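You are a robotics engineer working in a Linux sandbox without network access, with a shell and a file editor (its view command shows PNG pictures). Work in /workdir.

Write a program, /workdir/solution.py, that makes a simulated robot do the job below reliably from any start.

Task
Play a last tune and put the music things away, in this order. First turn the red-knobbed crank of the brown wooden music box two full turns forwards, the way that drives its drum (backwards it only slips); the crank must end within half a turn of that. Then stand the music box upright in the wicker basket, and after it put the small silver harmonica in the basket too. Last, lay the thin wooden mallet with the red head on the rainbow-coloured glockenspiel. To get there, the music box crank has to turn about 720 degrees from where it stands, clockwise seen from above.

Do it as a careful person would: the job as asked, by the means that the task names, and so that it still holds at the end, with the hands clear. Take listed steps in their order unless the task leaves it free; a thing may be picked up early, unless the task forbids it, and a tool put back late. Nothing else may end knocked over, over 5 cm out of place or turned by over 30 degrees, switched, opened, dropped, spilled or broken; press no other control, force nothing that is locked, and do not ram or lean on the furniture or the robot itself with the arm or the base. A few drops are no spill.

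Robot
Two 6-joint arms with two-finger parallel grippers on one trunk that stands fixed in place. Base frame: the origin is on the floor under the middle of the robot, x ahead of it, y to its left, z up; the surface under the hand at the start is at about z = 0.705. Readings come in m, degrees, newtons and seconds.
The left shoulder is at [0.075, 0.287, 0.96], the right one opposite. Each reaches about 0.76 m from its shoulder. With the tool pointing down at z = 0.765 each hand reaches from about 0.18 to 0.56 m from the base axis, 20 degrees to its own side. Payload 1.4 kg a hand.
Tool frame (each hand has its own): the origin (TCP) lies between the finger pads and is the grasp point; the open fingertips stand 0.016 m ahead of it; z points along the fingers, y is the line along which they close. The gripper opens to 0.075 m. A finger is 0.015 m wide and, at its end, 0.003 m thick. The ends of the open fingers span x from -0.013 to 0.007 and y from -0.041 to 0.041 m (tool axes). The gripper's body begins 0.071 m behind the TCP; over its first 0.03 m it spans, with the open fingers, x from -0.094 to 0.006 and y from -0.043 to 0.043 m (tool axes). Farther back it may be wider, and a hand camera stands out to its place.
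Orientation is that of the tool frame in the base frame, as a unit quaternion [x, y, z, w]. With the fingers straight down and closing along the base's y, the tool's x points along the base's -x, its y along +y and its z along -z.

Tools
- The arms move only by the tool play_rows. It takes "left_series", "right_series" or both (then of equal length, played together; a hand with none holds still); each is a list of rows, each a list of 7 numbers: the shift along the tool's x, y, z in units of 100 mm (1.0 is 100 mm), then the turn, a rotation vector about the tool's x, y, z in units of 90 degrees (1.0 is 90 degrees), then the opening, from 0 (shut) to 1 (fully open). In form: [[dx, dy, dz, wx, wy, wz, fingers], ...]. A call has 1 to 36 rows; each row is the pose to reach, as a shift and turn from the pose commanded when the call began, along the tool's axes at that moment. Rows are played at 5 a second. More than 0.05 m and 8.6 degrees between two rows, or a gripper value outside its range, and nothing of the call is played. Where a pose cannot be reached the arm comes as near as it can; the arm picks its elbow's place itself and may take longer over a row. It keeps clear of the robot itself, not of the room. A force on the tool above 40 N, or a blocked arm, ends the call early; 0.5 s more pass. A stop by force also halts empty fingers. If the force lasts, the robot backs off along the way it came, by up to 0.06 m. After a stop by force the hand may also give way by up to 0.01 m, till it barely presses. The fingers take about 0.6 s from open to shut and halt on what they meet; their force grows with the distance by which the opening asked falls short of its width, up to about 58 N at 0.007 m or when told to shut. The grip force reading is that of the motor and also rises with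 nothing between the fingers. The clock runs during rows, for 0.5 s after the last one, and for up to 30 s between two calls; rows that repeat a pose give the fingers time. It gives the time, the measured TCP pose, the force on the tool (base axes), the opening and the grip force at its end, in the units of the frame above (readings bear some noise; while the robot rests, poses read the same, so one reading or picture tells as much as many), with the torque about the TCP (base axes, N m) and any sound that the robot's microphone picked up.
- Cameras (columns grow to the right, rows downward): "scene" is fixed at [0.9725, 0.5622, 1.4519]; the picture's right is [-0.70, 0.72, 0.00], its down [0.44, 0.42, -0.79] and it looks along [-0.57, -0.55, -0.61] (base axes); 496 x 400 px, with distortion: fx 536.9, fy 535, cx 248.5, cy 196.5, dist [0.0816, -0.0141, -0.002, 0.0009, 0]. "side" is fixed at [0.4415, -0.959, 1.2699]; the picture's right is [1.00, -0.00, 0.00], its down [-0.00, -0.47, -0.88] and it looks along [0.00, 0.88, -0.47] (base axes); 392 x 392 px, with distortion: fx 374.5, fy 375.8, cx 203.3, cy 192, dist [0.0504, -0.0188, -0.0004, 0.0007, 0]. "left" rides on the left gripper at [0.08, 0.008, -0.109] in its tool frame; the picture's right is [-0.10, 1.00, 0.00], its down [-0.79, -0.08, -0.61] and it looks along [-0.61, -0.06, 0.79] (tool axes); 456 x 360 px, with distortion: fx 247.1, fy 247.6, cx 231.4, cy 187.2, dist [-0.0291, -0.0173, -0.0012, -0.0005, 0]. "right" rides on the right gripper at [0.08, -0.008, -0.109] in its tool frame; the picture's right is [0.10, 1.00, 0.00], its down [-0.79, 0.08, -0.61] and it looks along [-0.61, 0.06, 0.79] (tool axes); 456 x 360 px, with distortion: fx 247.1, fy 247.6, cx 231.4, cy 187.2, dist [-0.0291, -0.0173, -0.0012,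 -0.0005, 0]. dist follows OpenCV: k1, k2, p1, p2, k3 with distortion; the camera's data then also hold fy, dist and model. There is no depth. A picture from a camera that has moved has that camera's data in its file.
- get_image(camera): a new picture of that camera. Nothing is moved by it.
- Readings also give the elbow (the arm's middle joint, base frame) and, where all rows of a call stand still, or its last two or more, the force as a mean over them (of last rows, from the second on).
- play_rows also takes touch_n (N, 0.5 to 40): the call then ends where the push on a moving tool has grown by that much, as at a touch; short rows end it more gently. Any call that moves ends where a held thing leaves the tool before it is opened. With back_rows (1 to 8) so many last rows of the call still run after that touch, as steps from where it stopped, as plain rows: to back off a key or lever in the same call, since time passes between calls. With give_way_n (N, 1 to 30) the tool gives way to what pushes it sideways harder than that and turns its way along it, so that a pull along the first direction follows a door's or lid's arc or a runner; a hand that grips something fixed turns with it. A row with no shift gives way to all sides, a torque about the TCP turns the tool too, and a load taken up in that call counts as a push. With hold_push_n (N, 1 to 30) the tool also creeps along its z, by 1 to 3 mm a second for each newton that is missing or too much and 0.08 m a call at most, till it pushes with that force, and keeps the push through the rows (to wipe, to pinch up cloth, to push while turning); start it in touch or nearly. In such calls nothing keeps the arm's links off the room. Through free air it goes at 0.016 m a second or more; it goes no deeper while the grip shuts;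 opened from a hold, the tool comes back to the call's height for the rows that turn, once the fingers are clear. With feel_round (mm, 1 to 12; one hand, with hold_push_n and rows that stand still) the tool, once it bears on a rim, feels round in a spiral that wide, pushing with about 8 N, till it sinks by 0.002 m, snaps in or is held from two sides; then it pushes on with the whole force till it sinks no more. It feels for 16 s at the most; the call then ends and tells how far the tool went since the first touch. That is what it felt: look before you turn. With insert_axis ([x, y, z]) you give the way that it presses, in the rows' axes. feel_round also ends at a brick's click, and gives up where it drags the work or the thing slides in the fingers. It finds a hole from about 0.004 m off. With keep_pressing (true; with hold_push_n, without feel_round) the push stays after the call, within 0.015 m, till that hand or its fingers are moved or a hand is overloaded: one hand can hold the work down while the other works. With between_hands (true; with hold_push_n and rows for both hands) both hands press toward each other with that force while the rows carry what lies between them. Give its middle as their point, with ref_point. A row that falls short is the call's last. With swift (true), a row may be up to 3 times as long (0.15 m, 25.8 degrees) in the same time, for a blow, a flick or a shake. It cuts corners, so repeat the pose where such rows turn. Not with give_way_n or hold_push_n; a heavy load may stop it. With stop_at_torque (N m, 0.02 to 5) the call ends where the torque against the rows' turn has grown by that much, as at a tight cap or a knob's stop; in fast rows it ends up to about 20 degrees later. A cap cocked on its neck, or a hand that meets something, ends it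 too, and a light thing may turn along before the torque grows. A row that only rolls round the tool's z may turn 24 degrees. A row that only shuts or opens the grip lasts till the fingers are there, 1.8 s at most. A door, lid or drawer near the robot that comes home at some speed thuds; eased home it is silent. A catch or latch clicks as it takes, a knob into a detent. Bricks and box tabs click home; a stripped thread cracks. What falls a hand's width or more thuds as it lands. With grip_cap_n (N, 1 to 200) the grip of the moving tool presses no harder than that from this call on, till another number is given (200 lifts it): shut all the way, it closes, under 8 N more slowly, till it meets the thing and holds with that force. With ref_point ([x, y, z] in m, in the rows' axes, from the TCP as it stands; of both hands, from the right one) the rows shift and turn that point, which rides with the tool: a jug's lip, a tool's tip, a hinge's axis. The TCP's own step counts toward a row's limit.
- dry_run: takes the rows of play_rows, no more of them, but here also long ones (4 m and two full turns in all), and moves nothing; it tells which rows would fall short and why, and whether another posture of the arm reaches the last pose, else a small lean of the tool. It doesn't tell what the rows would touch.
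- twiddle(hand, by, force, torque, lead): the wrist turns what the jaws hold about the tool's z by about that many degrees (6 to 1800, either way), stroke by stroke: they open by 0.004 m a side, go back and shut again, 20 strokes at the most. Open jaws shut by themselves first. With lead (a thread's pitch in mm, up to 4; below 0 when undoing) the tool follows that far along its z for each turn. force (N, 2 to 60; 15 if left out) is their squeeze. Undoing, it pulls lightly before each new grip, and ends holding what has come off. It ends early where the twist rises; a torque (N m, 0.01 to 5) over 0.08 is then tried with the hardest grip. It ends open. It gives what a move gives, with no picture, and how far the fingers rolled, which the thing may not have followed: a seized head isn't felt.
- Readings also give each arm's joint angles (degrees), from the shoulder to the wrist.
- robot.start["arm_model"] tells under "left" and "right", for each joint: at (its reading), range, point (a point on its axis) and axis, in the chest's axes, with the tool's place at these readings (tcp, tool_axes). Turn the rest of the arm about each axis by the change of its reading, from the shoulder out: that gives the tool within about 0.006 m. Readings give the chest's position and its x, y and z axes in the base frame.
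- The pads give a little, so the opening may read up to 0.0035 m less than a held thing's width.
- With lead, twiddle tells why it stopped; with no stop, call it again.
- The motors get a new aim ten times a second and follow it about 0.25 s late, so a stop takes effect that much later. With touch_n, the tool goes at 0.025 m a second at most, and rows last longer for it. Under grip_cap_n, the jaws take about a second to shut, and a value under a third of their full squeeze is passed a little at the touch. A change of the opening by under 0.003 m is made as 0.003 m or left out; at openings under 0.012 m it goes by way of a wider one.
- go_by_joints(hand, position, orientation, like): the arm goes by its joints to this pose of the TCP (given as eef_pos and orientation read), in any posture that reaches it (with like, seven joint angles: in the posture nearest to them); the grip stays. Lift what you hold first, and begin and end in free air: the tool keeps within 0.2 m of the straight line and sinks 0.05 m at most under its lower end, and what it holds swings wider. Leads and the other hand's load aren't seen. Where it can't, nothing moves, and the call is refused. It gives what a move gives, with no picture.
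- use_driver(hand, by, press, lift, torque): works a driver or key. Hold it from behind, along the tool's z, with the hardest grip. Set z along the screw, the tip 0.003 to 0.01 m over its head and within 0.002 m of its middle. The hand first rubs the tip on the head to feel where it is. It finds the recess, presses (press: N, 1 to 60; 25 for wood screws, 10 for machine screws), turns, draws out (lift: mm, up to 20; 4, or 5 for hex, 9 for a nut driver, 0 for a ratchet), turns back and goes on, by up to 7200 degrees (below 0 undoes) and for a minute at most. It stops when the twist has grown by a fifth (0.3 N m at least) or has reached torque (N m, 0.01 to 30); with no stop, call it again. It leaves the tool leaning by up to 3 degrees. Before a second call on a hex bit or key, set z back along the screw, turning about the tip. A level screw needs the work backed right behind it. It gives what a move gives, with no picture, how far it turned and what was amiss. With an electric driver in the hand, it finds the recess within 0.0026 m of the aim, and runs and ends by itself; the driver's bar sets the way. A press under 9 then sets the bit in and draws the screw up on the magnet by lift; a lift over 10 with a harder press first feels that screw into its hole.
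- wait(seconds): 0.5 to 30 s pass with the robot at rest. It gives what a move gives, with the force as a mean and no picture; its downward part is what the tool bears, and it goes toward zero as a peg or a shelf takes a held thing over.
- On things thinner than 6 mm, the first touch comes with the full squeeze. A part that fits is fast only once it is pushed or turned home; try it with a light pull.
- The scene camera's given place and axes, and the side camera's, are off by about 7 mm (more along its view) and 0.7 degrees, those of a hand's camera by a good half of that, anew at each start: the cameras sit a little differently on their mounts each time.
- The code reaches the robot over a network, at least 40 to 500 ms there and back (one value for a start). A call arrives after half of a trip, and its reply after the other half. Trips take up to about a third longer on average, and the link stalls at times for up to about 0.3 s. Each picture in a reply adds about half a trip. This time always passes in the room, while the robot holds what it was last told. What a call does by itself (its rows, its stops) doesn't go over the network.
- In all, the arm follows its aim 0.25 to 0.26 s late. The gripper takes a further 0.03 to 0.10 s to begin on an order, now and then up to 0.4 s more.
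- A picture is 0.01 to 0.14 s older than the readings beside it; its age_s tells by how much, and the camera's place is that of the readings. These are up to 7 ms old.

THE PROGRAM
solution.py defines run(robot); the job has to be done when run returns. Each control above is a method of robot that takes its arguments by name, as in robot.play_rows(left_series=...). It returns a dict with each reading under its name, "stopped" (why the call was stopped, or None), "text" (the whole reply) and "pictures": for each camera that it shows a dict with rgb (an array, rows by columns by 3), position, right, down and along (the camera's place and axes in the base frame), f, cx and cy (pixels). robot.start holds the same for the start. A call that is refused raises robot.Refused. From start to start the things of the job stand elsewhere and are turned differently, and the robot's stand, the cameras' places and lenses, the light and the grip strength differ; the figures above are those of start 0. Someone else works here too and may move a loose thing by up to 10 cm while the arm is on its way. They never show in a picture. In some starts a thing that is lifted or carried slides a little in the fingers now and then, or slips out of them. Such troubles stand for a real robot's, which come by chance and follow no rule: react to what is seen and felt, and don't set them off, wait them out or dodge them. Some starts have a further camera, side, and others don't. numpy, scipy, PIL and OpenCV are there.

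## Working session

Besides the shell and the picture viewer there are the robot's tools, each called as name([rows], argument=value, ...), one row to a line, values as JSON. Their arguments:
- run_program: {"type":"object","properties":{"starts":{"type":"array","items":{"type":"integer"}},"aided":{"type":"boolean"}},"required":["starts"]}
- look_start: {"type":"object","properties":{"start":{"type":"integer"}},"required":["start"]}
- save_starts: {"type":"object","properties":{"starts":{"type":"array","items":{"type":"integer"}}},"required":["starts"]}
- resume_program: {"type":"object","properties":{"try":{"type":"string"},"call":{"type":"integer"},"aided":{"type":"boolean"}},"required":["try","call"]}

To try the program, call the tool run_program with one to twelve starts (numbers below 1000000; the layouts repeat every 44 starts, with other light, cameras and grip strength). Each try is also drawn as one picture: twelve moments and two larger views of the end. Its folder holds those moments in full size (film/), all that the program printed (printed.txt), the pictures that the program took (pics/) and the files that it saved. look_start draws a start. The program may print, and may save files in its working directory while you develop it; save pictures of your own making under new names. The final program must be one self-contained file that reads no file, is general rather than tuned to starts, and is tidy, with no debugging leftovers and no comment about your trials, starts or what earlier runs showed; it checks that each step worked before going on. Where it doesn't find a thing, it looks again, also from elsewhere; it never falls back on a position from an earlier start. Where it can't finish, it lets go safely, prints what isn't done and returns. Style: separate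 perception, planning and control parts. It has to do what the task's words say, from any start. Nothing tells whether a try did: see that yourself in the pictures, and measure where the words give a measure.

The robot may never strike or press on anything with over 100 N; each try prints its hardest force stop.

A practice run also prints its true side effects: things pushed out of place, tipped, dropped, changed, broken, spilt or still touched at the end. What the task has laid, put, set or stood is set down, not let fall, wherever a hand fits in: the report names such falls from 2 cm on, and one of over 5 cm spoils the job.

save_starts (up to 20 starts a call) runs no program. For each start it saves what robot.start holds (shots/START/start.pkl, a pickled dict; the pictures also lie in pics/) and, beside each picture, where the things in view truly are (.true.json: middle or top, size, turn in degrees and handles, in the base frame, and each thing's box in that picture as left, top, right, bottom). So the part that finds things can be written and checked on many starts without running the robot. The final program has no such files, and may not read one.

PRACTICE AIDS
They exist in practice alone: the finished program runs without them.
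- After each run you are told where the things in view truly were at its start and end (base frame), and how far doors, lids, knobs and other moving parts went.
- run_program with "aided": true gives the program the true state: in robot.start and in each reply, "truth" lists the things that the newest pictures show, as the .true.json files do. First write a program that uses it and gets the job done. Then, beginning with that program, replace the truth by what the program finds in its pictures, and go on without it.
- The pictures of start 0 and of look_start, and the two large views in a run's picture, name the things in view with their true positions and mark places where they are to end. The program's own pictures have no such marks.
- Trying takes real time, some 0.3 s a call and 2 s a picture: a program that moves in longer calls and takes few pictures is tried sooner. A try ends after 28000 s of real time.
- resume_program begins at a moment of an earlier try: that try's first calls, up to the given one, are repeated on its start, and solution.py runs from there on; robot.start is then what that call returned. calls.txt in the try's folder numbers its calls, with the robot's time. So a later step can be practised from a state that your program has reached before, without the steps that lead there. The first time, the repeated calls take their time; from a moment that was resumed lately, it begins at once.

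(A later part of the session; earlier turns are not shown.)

```bash
cd /workdir/dev; bash par.sh fake.py 0 12 23 5; bash build.sh; cat src/00_head.py src/10_geometry.py src/15_shapes.py src/17_bodies.py src/20_kinematics.py
```

```text
0 r-126 r-293 r-484 r-657 r-720 bask l45:0.0 musi l0:1.9 harm l2:5.4 mall r1:0.0 calls 96 rows 962 27s
5 r-60 r-228 r-419 r-586 r-720 bask l62:0.0 musi l1:2.3 harm l4:1.3 bask l62:0.1 mall r0:0.0 calls 109 rows 1055 16s
12 r-155 r-323 r-514 r-687 r-720 musi l4:5.1 harm l8:4.6 mall r4:0.1 calls 84 rows 958 19s
23 r-167 r-341 r-526 r-697 r-720 musi r3:6.9 musi l0:2.7 harm l8:1.9 mall r0:0.4 calls 98 rows 1072 9s
2126 ../solution.py
"""Wind the music box, put it and the harmonica in the basket, and lay the mallet on the glockenspiel."""

import collections
import copy
import functools
import itertools
from dataclasses import dataclass

import cv2
import numpy as np
from scipy import ndimage
from scipy.spatial.transform import Rotation
# ======================================================================================
# Geometry. Frames are 4 x 4 matrices; lengths are in metres and angles in radians.
# All helpers also take stacks of frames.
# ======================================================================================

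X, Y, Z = np.eye(3)
DEG = np.pi / 180


def unit(v):
    return v / np.maximum(np.linalg.norm(v, axis=-1, keepdims=True), 1e-12)


def wrap(angle):
    return (angle + np.pi) % (2 * np.pi) - np.pi


def vector(x, y, z):
    return np.stack(np.broadcast_arrays(x, y, z), -1).astype(float)


def shift(offset):
    frame = np.broadcast_to(np.eye(4), np.shape(offset)[:-1] + (4, 4)).copy()
    frame[..., :3, 3] = offset
    return frame


def turn(axis, angle):
    """The frame that turns by an angle about an axis through the origin."""
    rotvec = np.asarray(axis) * np.asarray(angle, float)[..., None]
    frame = shift(np.zeros_like(rotvec))
    if rotvec.size:
        frame[..., :3, :3] = Rotation.from_rotvec(rotvec.reshape(-1, 3)).as_matrix().reshape(frame[..., :3, :3].shape)
    return frame


def from_axes(axes, position):
    frame = shift(position)
    frame[:3, :3] = Rotation.from_matrix(np.transpose(axes)).as_matrix()
    return frame


def level(x, y, z, yaw):
    return shift(vector(x, y, z)) @ turn(Z, yaw)


def downward(yaw, tilt=0.0):
    """A tool with its fingers down, tilted about the line along which they close."""
    return turn(Z, yaw) @ turn(Y, np.pi - np.asarray(tilt))


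def inverse(frame):
    back = np.zeros_like(frame)
    back[..., :3, :3] = np.swapaxes(frame[..., :3, :3], -1, -2)
    back[..., 3, 3] = 1
    return back @ shift(-frame[..., :3, 3])


def carry(frame, points):
    """Points given in a frame, expressed in that frame's parent."""
    return np.asarray(points) @ np.swapaxes(frame[..., :3, :3], -1, -2) + frame[..., None, :3, 3]


def from_twist(twist):
    return shift(twist[..., :3]) @ turn(twist[..., 3:], 1.0)


def to_twist(frame):
    rotvec = Rotation.from_matrix(frame[..., :3, :3].reshape(-1, 3, 3)).as_rotvec()
    return np.concatenate([frame[..., :3, 3], rotvec.reshape(frame.shape[:-2] + (3,))], -1)


def apart(first, second):
    """The distance and the angle between two frames."""
    twist = to_twist(inverse(first) @ second)
    return np.linalg.norm(twist[..., :3], axis=-1), np.linalg.norm(twist[..., 3:], axis=-1)


def yaw_of(frame):
    return np.arctan2(frame[..., 1, 0], frame[..., 0, 0])


def tilt_of(frame):
    return np.arccos(np.clip(frame[..., 2, 2], -1, 1))


def grid(*ranges):
    """All combinations of the given values, as one flat array for each range."""
    return [values.ravel() for values in np.meshgrid(*ranges, indexing="ij")]


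def block(xs, ys, zs):
    return np.stack(grid(xs, ys, zs), -1)


def lathe(profile, sides=20):
    """Corners of a round solid about the z axis, from (height, radius) pairs."""
    around = np.linspace(0, 2 * np.pi, sides, endpoint=False)
    return np.vstack([vector(radius * np.cos(around), radius * np.sin(around), z) for z, radius in profile])
# ======================================================================================
# What the things and the hand look like. A thing's frame lies under its middle.
# ======================================================================================

TABLE = 0.705
BOX, BASKET, HARMONICA, MALLET, GLOCKENSPIEL = "music box", "basket", "harmonica", "mallet", "glockenspiel"
HOSTS = {BOX: BASKET, HARMONICA: BASKET, MALLET: GLOCKENSPIEL}
BOTH = np.array([-1.0, 1.0])

BASKET_FLOOR, BASKET_HEIGHT = 0.008, 0.13
BASKET_INSIDE, BASKET_OUTSIDE = np.array([0.151, 0.096]), np.array([0.18, 0.125])
BAR_TOP = 0.0225
CRANK_AXLE, CRANK_LENGTH, KNOB_RADIUS = np.array([0.029, 0.011, 0.111]), 0.032, 0.0077
FULL_OPENING = 0.075

# Each colour's middle and half range: hue (degrees), saturation, brightness and roughness,
# the last two against the table top.
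COLOURS = {
    "table": ((-74, 0.40, 0.00, 0.0), (8, 0.22, 0.30, 0.2)),
    "wicker": ((-63, 0.52, -0.15, 0.5), (7, 0.25, 0.30, 0.28)),
    "wood": ((-43, 0.55, -0.27, 0.0), (12, 0.30, 0.20, 1.0)),
    "steel": ((0, 0.00, -0.02, 0.0), (180, 0.18, 0.27, 1.0)),
    "mirror": ((-58, 0.25, -0.13, 0.12), (9, 0.35, 0.14, 0.22)),
    "brass": ((-73, 1.00, -0.10, 0.0), (9, 0.44, 0.30, 1.0)),
    "comb": ((-55, 0.28, -0.30, 0.0), (25, 0.30, 0.16, 1.0)),
    "pearwood": ((-42, 0.45, -0.30, 0.0), (20, 0.36, 0.19, 1.0)),
    "hand": ((0, 0.00, -0.35, 0.0), (180, 0.18, 0.20, 1.0)),
    "stick": ((-55, 0.33, 0.03, 0.0), (10, 0.10, 0.15, 1.0)),
    "red": ((-13, 1.00, -0.22, 0.0), (14, 0.48, 0.25, 1.0)),
    "orange": ((-54, 1.00, -0.05, 0.0), (10, 0.45, 0.15, 1.0)),
    "yellow": ((-80, 1.00, 0.04, 0.0), (7, 0.45, 0.15, 1.0)),
    "green": ((-131, 0.80, 0.00, 0.0), (18, 0.55, 0.17, 1.0)),
    "blue": ((138, 0.60, -0.08, 0.0), (22, 0.42, 0.17, 1.0)),
    "purple": ((61, 0.60, -0.14, 0.0), (20, 0.42, 0.20, 1.0)),
}


@dataclass(eq=False)
class Shape:
    """Convex parts as (colour, corners), the upper ones last, how finely they can be seen, the colour
    that borders them if it is not that of the ground, and a colour without which they are something else."""
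    parts: list
    cell: float = 0.004
    contrast: float = 0.03
    blur: float = 1.0
    border: str = None
    mark: str = None

    @property
    def corners(self):
        return np.vstack([corners for _, corners in self.parts])


def knob_place(crank):
    return CRANK_AXLE + CRANK_LENGTH * vector(np.cos(crank), np.sin(crank), 0)


def box_shape():
    drum = lathe([(-0.036, 0.009), (0.02, 0.009)])[:, ::-1] + [0, 0.011, 0.064]
    return Shape([("wood", block(0.07 * BOTH, 0.045 * BOTH, (0, 0.048))),
                  ("steel", block((-0.0365, 0.0395), 0.028 * BOTH, (0.05, 0.054))),
                  ("brass", drum),
                  ("brass", block((0.02, 0.0375), (-0.003, 0.025), (0.054, 0.078)))], cell=0.005)


def basket_shape():
    def rounded(half_x, half_y, radius, z):
        centres = block((half_x - radius) * BOTH, (half_y - radius) * BOTH, [0])
        return (centres[:, None] + lathe([(z, radius)], 16)).reshape(-1, 3)

    corners = np.vstack([rounded(0.162, 0.107, 0.027, 0.003), rounded(*BASKET_OUTSIDE, 0.037, 0.121),
                         rounded(0.173, 0.118, 0.03, BASKET_HEIGHT)])
    return Shape([("wicker", corners)], cell=0.008, blur=2.0)


def harmonica_shape(cover):
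    return Shape([("comb", block(0.0485 * BOTH, 0.012 * BOTH, (0.002, 0.015))),
                  (cover, block(0.0485 * BOTH, 0.0122 * BOTH, (0.017, 0.019)))], blur=1.4)


def upended_harmonica_shape():
    """On its edge it shows its dark comb, between covers that mirror the ground."""
    return Shape([("pearwood", block(0.0505 * BOTH, 0.0058 * BOTH, (0.0265, 0.0275)))], blur=1.4, border="steel")


def mallet_shape():
    head = np.array([0.088, 0, 0.012])
    stick = carry(turn(Y, -2.4 * DEG), lathe([(-0.188, 0.0033), (-0.011, 0.0035)], 12)[:, ::-1])
    over = np.linspace(0, np.pi, 11)
    ball = 0.0114 * lathe(zip(np.cos(over), np.sin(over)))
    return Shape([("stick", stick + head), ("red", ball + head)], contrast=0.01, mark="red")


def glockenspiel_shape():
    colours = ("red", "orange", "yellow", "green", "blue", "purple")
    return Shape([(colour, block(0.035 * (i - 2.5) + 0.0138 * BOTH, (0.062 - 0.004 * i) * BOTH, (0.02, BAR_TOP)))
                  for i, colour in enumerate(colours)], cell=0.006)


def finger_shape(width):
    """Both fingers in the tool frame. Each cut is (z, back x, front x, set-back of the inner face, thickness)."""
    cuts = [(0.0165, -0.0065, 0.0056, 0, 0.003), (-0.008, -0.029, 0.005, 0.001, 0.0074),
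            (-0.047, -0.065, 0.005, 0.0046, 0.0236), (-0.06, -0.075, 0.005, 0.0046, 0.0238)]
    corners = np.array([[(back, inner, z), (front, 0, z), (front, thick, z)] for z, back, front, inner, thick in cuts])
    corners[..., 1] += width / 2
    return Shape([("hand", piece.reshape(-1, 3) * [1, side, 1]) for side in BOTH
                  for piece in (corners[:2], corners[1:])])


SHAPES = {BOX: box_shape(), BASKET: basket_shape(), HARMONICA: harmonica_shape("steel"), MALLET: mallet_shape(),
          GLOCKENSPIEL: glockenspiel_shape()}
# How the harmonica may also look: after a fall, and next to the basket, whose wicker its cover mirrors.
UPENDED, MIRRORING = upended_harmonica_shape(), harmonica_shape("mirror")
# ======================================================================================
# The room that the things and the robot take up
# ======================================================================================

def slab(xs, ys, zs):
    """A cuboid as (frame, half sizes)."""
    low, high = np.array([xs, ys, zs]).T
    return shift((low + high) / 2), (high - low) / 2


def basket_walls():
    walls = []
    for quarter in range(4):
        depth, length = np.roll(BASKET_INSIDE, quarter)
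        spin = turn(Z, quarter * np.pi / 2)
        wall = spin @ shift([depth + 0.0145, 0, 0.064]) @ turn(Y, 5 * DEG)
        corner = spin @ level(depth + 0.008, length + 0.008, 0.065, np.pi / 4)
        walls += [(wall, np.array([0.008, length + 0.029, 0.066])), (corner, np.array([0.008, 0.02, 0.065]))]
    return walls


SLABS = {
    BOX: [slab(0.07 * BOTH, 0.045 * BOTH, (0, 0.05)), slab(0.04 * BOTH, 0.028 * BOTH, (0.05, 0.078)),
          slab((0.025, 0.069), (-0.004, 0.026), (0.078, 0.125))],
    BASKET: basket_walls(),
    HARMONICA: [slab(0.051 * BOTH, 0.014 * BOTH, (0, 0.021))],
    MALLET: [slab((-0.1, 0.076), 0.004 * BOTH, (0, 0.015)), slab((0.076, 0.1), 0.012 * BOTH, (0, 0.024))],
    GLOCKENSPIEL: [slab(0.11 * BOTH, 0.0625 * BOTH, (0, 0.026))],
}
TRUNK = [slab((-0.1, 0.18), 0.42 * BOTH, (0.8, 0.857)),
         *(slab((0, 0.11), y + 0.045 * BOTH, (0.857, 1.05)) for y in (-0.3, 0, 0.3))]
MOTOR_BALL = np.array([[0, 0, 0, 0.035]])


def slab_points(slabs, spacing=np.inf):
    """The corners of cuboids, with further points along their level edges."""
    points = []
    for frame, half in slabs:
        xs, ys = (np.linspace(-h, h, 2 + int(2 * h / spacing)) for h in half[:2])
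        zs = half[2] * BOTH
        edges = np.vstack([block(xs, ys[[0, -1]], zs), block(xs[[0, -1]], ys, zs)])
        points.append(carry(frame, np.unique(edges, axis=0)))
    return np.vstack(points)


def as_balls(points):
    return np.c_[points, np.zeros(len(points))]


def finger_tips(width):
    return block((-0.0065, 0.0056), (width / 2 + 0.003) * BOTH, [0.0165])


def hand_balls(width):
    """Balls (x, y, z, radius) that mark the surface of the fingers, the palm, the wrist and the camera."""
    balls = []
    for up in np.linspace(0, 1, 6):
        xs = np.linspace(-0.007 - 0.08 * up, 0.006, 2 + int(3 * up))
        ys = (width / 2 + 0.003 + 0.021 * up ** 1.4) * BOTH
        balls += [(*point, 0) for point in block(xs, ys, [0.0165 - 0.071 * up])]
    balls += [(*point, 0) for point in block(np.linspace(-0.094, 0.006, 5), 0.043 * BOTH, (-0.071, -0.101))]
    balls += [(-0.044, 0, z, 0.045) for z in (-0.125, -0.166, -0.205, -0.24)]
    return np.array(balls + [(0.03, 0, -0.115, 0.014), (0.08, 0, -0.109, 0.022)])
# ======================================================================================
# Kinematics
# ======================================================================================

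class Arm:
    """Kinematics of one arm: a turning shoulder, three joints in one plane, a swing and a roll."""

    def __init__(self, model, chest):
        used = [i for i, (low, high) in enumerate(model["range"]) if high > low]
        self.at = np.radians(model["at"])[used]
        self.low, self.high = np.radians(model["range"])[used].T
        self.points = p = np.array(model["point"])[used] + chest
        self.axes = a = unit(np.array(model["axis"])[used])
        self.tool = from_axes(model["tool_axes"], np.array(model["tcp"]) + chest)
        wrist = p[5] + a[5] * np.dot(p[4] - p[5], a[5])
        self.wrist = carry(inverse(self.tool), [wrist])[0]
        self.offset = np.linalg.norm((p[1] - p[0])[:2])
        self.upper, self.fore, self.neck = np.linalg.norm([p[2] - p[1], p[3] - p[2], wrist - p[3]], axis=1)
        side = np.sign(a[0, 2])
        self.signs = np.array([side, 1, 1, 1, side, side])
        self.zero = self.at - self.signs * self._angles(self.tool)

    def links(self, joints):
        """How each link has moved away from the model's posture."""
        moved = [np.eye(4)]
        for i, (point, axis) in enumerate(zip(self.points, self.axes)):
            moved.append(moved[-1] @ shift(point) @ turn(axis, joints[..., i] - self.at[i]) @ shift(-point))
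        return moved[1:]

    def pose(self, joints):
        return self.links(joints)[-1] @ self.tool

    def skeleton(self, joints):
        """The places of the shoulder, the elbow, the forearm's end and the wrist."""
        links = self.links(joints)
        places = [carry(links[i], [self.points[i]])[0] for i in (1, 2, 3)]
        return np.array(places + [carry(links[-1] @ self.tool, [self.wrist])[0]])

    def motor(self, tool):
        """The middle of the motor that stands out on the outer side of the wrist."""
        wrist = tool[..., :3, :] @ np.r_[self.wrist, 1]
        return wrist + 0.08 * unit(np.cross(tool[..., :3, 2], np.cross(Z, wrist - self.points[0])))

    def solve(self, tool):
        """Joint angles for a tool frame. Out of reach, the elbow is straight."""
        middle = (self.low + self.high) / 2
        return middle + wrap(self.zero + self.signs * self._angles(tool) - middle)

    def _angles(self, tool):
        wrist = tool[..., :3, :] @ np.r_[self.wrist, 1]
        away = wrist - self.points[0]
        bearing = np.arctan2(away[..., 1], away[..., 0])
        cos, sin = np.cos(bearing)[..., None], np.sin(bearing)[..., None]
        outward = cos * tool[..., 0, :3] + sin * tool[..., 1, :3]
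        across = cos * tool[..., 1, :3] - sin * tool[..., 0, :3]
        pitch = np.pi - np.arctan2(outward[..., 2], -tool[..., 2, 2])
        swing = np.arcsin(np.clip(across[..., 2], -1, 1))
        roll = np.arctan2(across[..., 0], across[..., 1])
        out = np.hypot(away[..., 0], away[..., 1]) - self.offset - self.neck * np.sin(pitch)
        up = wrist[..., 2] - self.points[1, 2] - self.neck * np.cos(pitch)
        span = np.hypot(out, up)
        cosine = (span ** 2 - self.upper ** 2 - self.fore ** 2) / (2 * self.upper * self.fore)
        bend = np.arccos(np.clip(cosine, -1, 1))
        lift = np.arctan2(out, up) - np.arctan2(self.fore * np.sin(bend), self.upper + self.fore * np.cos(bend))
        return np.stack([bearing, lift, bend, pitch - lift - bend, -swing, roll], -1)
```

```bash
cd /workdir/dev; cat src/40_vision.py src/45_belief.py
```

```text
# ======================================================================================
# Perception: colours, outlines and search in one picture
# ======================================================================================

def typical(colour):
    """The features of a colour: red and blue against green, brightness and roughness."""
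    hue, saturation, brightness, roughness = COLOURS[colour][0]
    return np.array([saturation * np.cos(hue * DEG), saturation * np.sin(hue * DEG), brightness, roughness])


class View:
    """An undistorted picture, with each pixel's colour ratios, brightness and roughness."""

    def __init__(self, camera, picture):
        self.camera = camera
        self.focus = np.array([picture["f"], picture.get("fy", picture["f"])])
        self.centre = np.array([picture["cx"], picture["cy"]])
        self.given = from_axes([picture["right"], picture["down"], picture["along"]], picture["position"])
        lens = np.vstack([np.c_[np.diag(self.focus), self.centre], Z])
        height, width = picture["rgb"].shape[:2]
        columns, rows = cv2.initUndistortRectifyMap(lens, np.array(picture.get("dist", np.zeros(5))), None, lens,
                                                    (width, height), cv2.CV_32FC1)
        self.rgb = cv2.remap(picture["rgb"].astype(np.float32), columns, rows, cv2.INTER_CUBIC,
                             borderMode=cv2.BORDER_REPLICATE).clip(0, 255)
        self.free = ((columns > 1) & (rows > 1) & (columns < width - 2) & (rows < height - 2)).astype(np.float32)
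        smooth = cv2.GaussianBlur(self.rgb, (0, 0), 0.7)
        red, green, blue = cv2.split(np.log(smooth + 5))
        grey = np.log(smooth.mean(2) + 10)
        rough = cv2.magnitude(cv2.Sobel(grey, cv2.CV_32F, 1, 0), cv2.Sobel(grey, cv2.CV_32F, 0, 1)) / 8
        for operation, size in ((cv2.MORPH_CLOSE, 7), (cv2.MORPH_OPEN, 11)):
            rough = cv2.morphologyEx(rough, operation, cv2.getStructuringElement(cv2.MORPH_ELLIPSE, (size, size)))
        self.features = cv2.merge([red - green, blue - green, 0.3 * green, 0.3 * np.log(rough + 0.02)])
        self.table = self._table_features()
        self.maps = {}

    def _table_features(self):
        """The typical features of the smooth part of the work area, or None if little of it is in view."""
        pixels = np.stack(grid(np.arange(2, self.free.shape[1], 5), np.arange(2, self.free.shape[0], 5)), -1)
        rays = np.c_[(pixels - self.centre) / self.focus, np.ones(len(pixels))] @ self.given[:3, :3].T
        eye = self.given[:3, 3]
        x, y, _ = (eye + rays * (TABLE - eye[2]) / np.minimum(rays[:, 2:], -1e-3)).T
        found = sample(self.features, pixels)[(x > 0.28) & (x < 0.8) & (np.abs(y) < 0.55)]
        found = found[found[:, 1] < -0.2]
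        return np.median(found[found[:, 3] <= np.median(found[:, 3])], 0) if len(found) > 200 else None

    def likeness(self, colour):
        """How well each pixel matches a colour, from 0 to 1."""
        if colour not in self.maps:
            own = self._stands_out(colour) if colour == "stick" else self._within(colour)
            self.maps[colour] = np.maximum(own, self.likeness("steel")) if colour == "mirror" else own
        return self.maps[colour]

    def _within(self, colour):
        red, blue, brightness, roughness = cv2.split((self.features - self.table + typical("table")).astype(np.float32))
        middle, half = COLOURS[colour]
        hue = np.degrees(wrap(np.arctan2(blue, red) - middle[0] * DEG))
        misses = (hue, np.hypot(red, blue) - middle[1], brightness - middle[2], roughness - middle[3])
        return np.min([np.clip(0.5 + (width - np.abs(miss)) / edge, 0, 1) if width < 180 else np.ones_like(miss)
                       for miss, width, edge in zip(misses, half, (5, 0.1, 0.1, 0.1))], 0)

    def _stands_out(self, colour):
        """For a colour close to the table's: how far each pixel leans its way from those around it."""
        lean = cv2.convertScaleAbs(np.clip((self.features - self.table) @ unit(typical(colour) - typical("table"))
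                                           * 400 + 128, 0, 255))
        return np.clip((lean.astype(np.float32) - cv2.medianBlur(lean, 31)) / 24, 0, 1)

    def project(self, frame, points):
        """Pixels of points in a frame that is given in the camera's axes; far outside if behind the camera."""
        seen = carry(frame, points)
        return seen[..., :2] / np.maximum(seen[..., 2:], 0.005) * self.focus + self.centre

    def hull(self, frame, corners):
        """The corners on the outline of a convex solid, in order, and their pixels."""
        pixels = self.project(frame, corners)
        order = cv2.convexHull(pixels.astype(np.float32), returnPoints=False)[:, 0]
        return corners[order], pixels[order]

    def without(self, frame, solids, margin):
        """This view with the given convex solids, and a margin of pixels around them, left out."""
        cover = np.zeros_like(self.free)
        for corners in solids:
            ahead = corners[carry(frame, corners)[:, 2] > 0.02]
            if len(ahead) > 2:
                cv2.fillConvexPoly(cover, np.round(self.hull(frame, ahead)[1]).astype(np.int32), 1)
        rest = copy.copy(self)
        rest.free = self.free * (1 - cv2.dilate(cover, np.ones((2 * margin + 1,) * 2)))
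        return rest


def sample(image, pixels, border=cv2.BORDER_REPLICATE):
    flat = np.atleast_3d(pixels.T).T.astype(np.float32)
    values = cv2.remap(image, flat[..., 0], flat[..., 1], cv2.INTER_LINEAR, borderMode=border)
    return values.reshape(pixels.shape[:-1] + image.shape[2:])


def outline(view, parts, frame, ground):
    """Points on the visible edges of a model, their outward normals in the picture and the change of
    features to expect across them. Later parts cover earlier ones."""
    hulls = [view.hull(frame, corners) for _, corners in parts]
    sides = [np.roll(pixels, -1, 0) - pixels for _, pixels in hulls]
    normals = [unit(side[:, ::-1] * [1, -1]) for side in sides]
    points, across, owner = [], [], []
    for i, (corners, _) in enumerate(hulls):
        lengths = np.linalg.norm(sides[i], axis=1).clip(1e-6, 900)
        ends = np.cumsum(lengths)
        along = np.arange(1.5, ends[-1], 3)
        side = np.searchsorted(ends, along)
        back = ((ends[side] - along) / lengths[side])[:, None]
        points.append(corners[side] * back + np.roll(corners, -1, 0)[side] * (1 - back))
        across.append(normals[i][side])
        owner.append(np.full(len(side), i + 1))
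    points, across, owner = np.vstack(points), np.vstack(across), np.concatenate(owner)
    if not len(points):
        return points, across, np.zeros((0, 4)), 0.0
    pixels = view.project(frame, points)

    def part_at(places):
        found = np.zeros(len(places), int)
        for i, ((_, corners), normal) in enumerate(zip(hulls, normals)):
            found[(places @ normal.T <= (corners * normal).sum(1)).all(1)] = i + 1
        return found

    colours = np.array([typical(colour) for colour in [ground] + [colour for colour, _ in parts]])
    outside = part_at(pixels + 2 * across)
    change = colours[outside] - colours[owner]
    edge = (part_at(pixels - across) <= owner) & (outside < owner) & change.any(1)
    shown = edge & (sample(view.free, pixels, cv2.BORDER_CONSTANT) > 0.99)
    return points[shown], across[shown], unit(change[shown]), shown.sum() / max(edge.sum(), 1)


def seek_edges(view, pixels, across, change, reach):
    """How far along its normal each expected edge lies, and how strong it is."""
    steps = np.arange(-reach - 3, reach + 3.1, 0.5)
    lines = pixels[:, None] + steps[:, None] * across[:, None]
    aside = across[:, None, ::-1] * [1, -1]
    features, rgb = (sum(sample(image, lines + k * aside) for k in (-1, 0, 1)) / 3
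                     for image in (view.features, view.rgb))
    rise = 2 * ndimage.gaussian_filter1d((features * change[:, None]).sum(-1), 2, axis=1, order=1)
    rise *= sample(view.free, lines, cv2.BORDER_CONSTANT)
    rows = np.arange(len(pixels))
    best = (rise * np.exp(-0.5 * (steps / (reach + 1)) ** 2))[:, 6:-6].argmax(1) + 6
    step = rgb[rows, best + 5] - rgb[rows, best - 5]
    sharp = ndimage.gaussian_filter1d((rgb * step[:, None]).sum(-1), 1.5, axis=1, order=1)
    near = best[:, None] + np.arange(-4, 5)
    weights = sharp[rows[:, None], near]
    weights = np.clip(weights - 0.5 * weights.max(1, keepdims=True), 1e-9, None)
    return (weights * steps[near]).sum(1) / weights.sum(1), rise[rows, best]


@dataclass
class Fit:
    """A model laid over a picture."""
    frame: np.ndarray
    information: np.ndarray
    pull: np.ndarray
    quality: float
    share: float
    count: int


def fit_outline(view, shape, frame, expected, doubt, reaches, ground="table"):
    """Move a model from a first frame until its edges lie on the picture's, seeking them within so many
    pixels. It is held to an expected frame with the given covariance."""
    prior = np.linalg.inv(doubt)
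    for reach in reaches:
        points, across, change, share = outline(view, shape.parts, frame, ground)
        if len(points) < 12:
            return None
        pixels = view.project(frame, points)
        offset, strength = seek_edges(view, pixels, across, change, reach)
        wanted = (pixels * across).sum(1) + offset
        for _ in range(4):
            seen = carry(frame, points)
            miss = wanted - (view.project(frame, points) * across).sum(1)
            slope = across * view.focus / seen[:, 2:]
            slope = np.c_[slope, -(slope * seen[:, :2]).sum(1) / seen[:, 2]] @ frame[:3, :3]
            slope = np.c_[slope, np.cross(points, slope)]
            spread = max(reach / 4, shape.blur)
            weight = np.clip(strength / shape.contrast / 1.6, 0, 1) ** 2 / (1 + (miss / spread) ** 2) ** 2
            weight *= min(1, 60 / len(points)) / spread ** 2
            information, pull = slope.T @ (slope * weight[:, None]), slope.T @ (weight * miss)
            step = np.linalg.solve(information + prior, pull - prior @ to_twist(inverse(expected) @ frame))
            frame = frame @ from_twist(step)
    matched = (np.abs(miss) < 1.2 * shape.blur) & (strength > shape.contrast)
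    facing = np.round(np.arctan2(across[:, 1], across[:, 0]) / (np.pi / 4)).astype(int) % 8
    quality = np.average(matched, weights=np.bincount(facing)[facing] ** -0.5)
    return Fit(frame, information, pull - information @ step, quality, share, len(points))


def probes(shape):
    """Sample points of a shape seen from above: (colour, points on top) for each visible part,
    and points on a ring around it at the height of its nearest part."""
    step, half = 0.001, 250
    tops = np.array([corners[:, 2].max() for _, corners in shape.parts])
    labels = np.zeros((2 * half, 2 * half), np.uint8)
    for i in np.argsort(tops, kind="stable"):
        pixels = np.round(shape.parts[i][1][:, 1::-1] / step + half).astype(np.int32)
        cv2.fillConvexPoly(labels, cv2.convexHull(pixels), int(i) + 1)

    def spread(mask, count):
        cells = np.argwhere(mask)
        chosen, distance = [], np.linalg.norm(cells - cells.mean(0), axis=1)
        for _ in range(count):
            chosen.append(cells[distance.argmax()])
            distance = np.minimum(distance, np.linalg.norm(cells - chosen[-1], axis=1))
        return np.array(chosen)

    inside = []
    for i, (colour, _) in enumerate(shape.parts):
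        depth = ndimage.distance_transform_edt(labels == i + 1) * step
        if depth.max() > 0.002:
            count = int(np.clip(np.sqrt((depth > 0).sum()) / 3, 6, 30))
            cells = spread(depth >= min(shape.cell, 0.6 * depth.max()), count)
            inside.append((colour, np.c_[(cells - half) * step, np.full(len(cells), tops[i] - 0.003)]))
    gap, nearest = ndimage.distance_transform_edt(labels == 0, return_indices=True)
    cells = spread(np.abs(gap * step - 1.6 * shape.cell) < step, 32)
    return inside, np.c_[(cells - half) * step, tops[labels[tuple(nearest[:, cells[:, 0], cells[:, 1]])] - 1] - 0.003]


class Pattern:
    """Scores how well a picture's colours agree with a shape: its own on top, and others around it."""

    def __init__(self, shape):
        self.cell, self.mark = shape.cell, shape.mark
        self.inside, self.ring = probes(shape)
        self.colours = sorted({colour for colour, _ in self.inside})

    @staticmethod
    def _agreement(view, frame, colours, points):
        pixels = view.project(frame, points)
        likeness = np.max([sample(view.likeness(colour), pixels) for colour in colours], 0)
        return (likeness - 0.15) * sample(view.free, pixels, cv2.BORDER_CONSTANT)

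    def _covered(self, view, frame, points):
        """A place counts as covered by the thing only if it looks so both at its top and at its foot."""
        return np.minimum(*(self._agreement(view, frame, self.colours, points * [1, 1, k]) for k in (1, 0.1)))

    def score(self, view, frame):
        on_top = [self._agreement(view, frame, [colour], points).mean(-1) for colour, points in self.inside]
        return np.mean(on_top, 0) - self._covered(view, frame, self.ring).mean(-1)

    def shown(self, view, frame):
        """The share of the shape that the picture can show."""
        return np.mean([sample(view.free, view.project(frame, points), cv2.BORDER_CONSTANT).mean()
                        for _, points in self.inside])

    def marked(self, view, frame):
        return all(self._agreement(view, frame, [colour], points).mean() > 0.05
                   for colour, points in self.inside if colour == self.mark)

    def search(self, view, camera, area, count):
        """The best scoring level frames on the table, within ranges of x and y."""
        radius = np.linalg.norm(self.ring[:, :2], axis=1).max()
        pad = int(radius / self.cell) + 2
        xs, ys = (np.arange(low - pad * self.cell, high + pad * self.cell, self.cell) for low, high in area)
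        frame = inverse(camera) @ shift(TABLE * Z)

        def plane(height):
            return vector(xs[:, None], ys, height)

        layers = [(self._agreement(view, frame, [colour], plane(points[0, 2])) / len(points) / len(self.inside), points)
                  for colour, points in self.inside]
        layers += [(self._covered(view, frame, plane(height)) / -len(self.ring), self.ring[self.ring[:, 2] == height])
                   for height in np.unique(self.ring[:, 2])]
        yaws = np.linspace(0, 2 * np.pi, int(4 * radius / self.cell), endpoint=False)
        rows, columns = len(xs) - 2 * pad, len(ys) - 2 * pad
        scores = np.zeros((len(yaws), rows, columns), np.float32)
        for total, spin in zip(scores, turn(Z, yaws)):
            for layer, points in layers:
                for i, j in np.round(carry(spin, points)[:, :2] / self.cell).astype(int) + pad:
                    total += layer[i:i + rows, j:j + columns]
        found, near = [], int(0.4 * radius / self.cell)
        while len(found) < count and scores.max() > 0.15:
            k, i, j = np.unravel_index(scores.argmax(), scores.shape)
            found.append(level(xs[i + pad], ys[j + pad], TABLE, yaws[k]))
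            alike = np.abs(wrap(yaws - yaws[k])) < 30 * DEG
            scores[alike, max(i - near, 0):i + near + 1, max(j - near, 0):j + near + 1] = 0
        return [place for place in found if self.marked(view, inverse(camera) @ place)]
# ======================================================================================
# Perception: what all pictures and readings tell together
# ======================================================================================

class Belief:
    """A Kalman filter over the errors of the arms' readings, of the cameras' places, and the things' frames.

    Each arm has a lasting bias in its joints and a slack that changes as it moves. A thing's frame is a
    twist away from its anchor, which is fixed in the room or in the hand that holds it."""
    BIAS, SLACK = np.radians([1.0, 1.0, 1.5, 2.5, 2.5, 2.5]), np.full(6, 0.4 * DEG)
    HAND_CAMERA = np.array([0.004, 0.004, 0.006, 0.5 * DEG, 0.5 * DEG, 0.5 * DEG])
    FIXED_CAMERA = np.array([0.008, 0.008, 0.015, 0.8 * DEG, 0.8 * DEG, 0.8 * DEG])
    FIT_NOISE = np.diag([0.0007, 0.0007, 0.0007, 0.25 * DEG, 0.25 * DEG, 0.25 * DEG]) ** 2
    FIT_WEIGHT = 0.25

    def __init__(self, arms, cameras):
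        self.arms = arms
        spreads = {camera: self.HAND_CAMERA if camera in arms else self.FIXED_CAMERA for camera in cameras}
        spreads.update({(side, "bias"): self.BIAS for side in arms})
        spreads.update({(side, "slack"): self.SLACK for side in arms})
        spreads.update({name: np.zeros(6) for name in SHAPES})
        self.rows = {key: row for row, key in enumerate(spreads)}
        self.state = np.zeros((len(spreads), 6))
        self.doubt = np.diag(np.concatenate(list(spreads.values())) ** 2)
        self.joints, self.anchors, self.holders, self.shapes = {}, {}, {}, dict(SHAPES)

    def fork(self, shapes=()):
        other = copy.copy(self)
        other.__dict__.update({key: value.copy() for key, value in vars(self).items()})
        other.shapes.update(shapes)
        return other

    def _part(self, key, state=None):
        return (self.state if state is None else state)[..., self.rows[key], :]

    def _fade(self, key, kept, spread):
        """Keep a share of what is known about one part, and add the given uncertainty."""
        span = slice(6 * self.rows[key], 6 * self.rows[key] + 6)
        self.state[self.rows[key]] *= kept
        self.doubt[span] *= kept
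        self.doubt[:, span] *= kept
        self.doubt[span, span] += np.diag(spread) ** 2

    def move(self, side, joints):
        kept = np.exp(-np.linalg.norm(joints - self.joints.get(side, joints)) / (90 * DEG))
        self._fade((side, "slack"), kept, self.SLACK * np.sqrt(1 - kept ** 2))
        self.joints[side] = joints

    def anchor(self, name, frame, spread, holder=None):
        self._fade(name, 0, spread)
        self.anchors[name], self.holders[name] = frame, holder

    def loosen(self, name, spread):
        self._fade(name, 1, spread)

    def error(self, side, state=None):
        return self._part((side, "bias"), state) + self._part((side, "slack"), state)

    def tool(self, side, state=None):
        return self.arms[side].pose(self.joints[side] + self.error(side, state))

    def thing(self, name, state=None):
        frame = self.anchors[name] @ from_twist(self._part(name, state))
        return self.tool(self.holders[name], state) @ frame if self.holders[name] else frame

    def camera(self, view, state=None):
        frame = view.given @ from_twist(self._part(view.camera, state))
        if view.camera in self.arms:
            read = self.arms[view.camera].pose(self.joints[view.camera])
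            return self.tool(view.camera, state) @ inverse(read) @ frame
        return frame

    def _linearise(self, view, target):
        """The frame of a thing or a hand in a camera's axes, and how it changes with the state."""
        step, size = 1e-5, self.state.size
        states = self.state + step * np.eye(size + 1, size, -1).reshape(size + 1, -1, 6)
        frames = inverse(self.camera(view, states)) @ (self.tool if target in self.arms else self.thing)(target, states)
        return frames[0], to_twist(inverse(frames[0]) @ frames[1:]).T / step

    def expect(self, view, target):
        frame, slope = self._linearise(view, target)
        return frame, slope @ self.doubt @ slope.T + self.FIT_NOISE

    def absorb(self, view, target, fit):
        soften = np.linalg.inv(np.eye(6) / self.FIT_WEIGHT + fit.information @ self.FIT_NOISE)
        information, pull, before = soften @ fit.information, soften @ fit.pull, self.state
        for _ in range(2):
            frame, slope = self._linearise(view, target)
            miss = to_twist(inverse(frame) @ fit.frame) + slope @ (self.state - before).ravel()
            gain = self.doubt @ slope.T @ np.linalg.inv(np.eye(6) + information @ slope @ self.doubt @ slope.T)
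            self.state = before + (gain @ (information @ miss + pull)).reshape(-1, 6)
        doubt = self.doubt - gain @ information @ slope @ self.doubt
        self.doubt = (doubt + doubt.T) / 2
```

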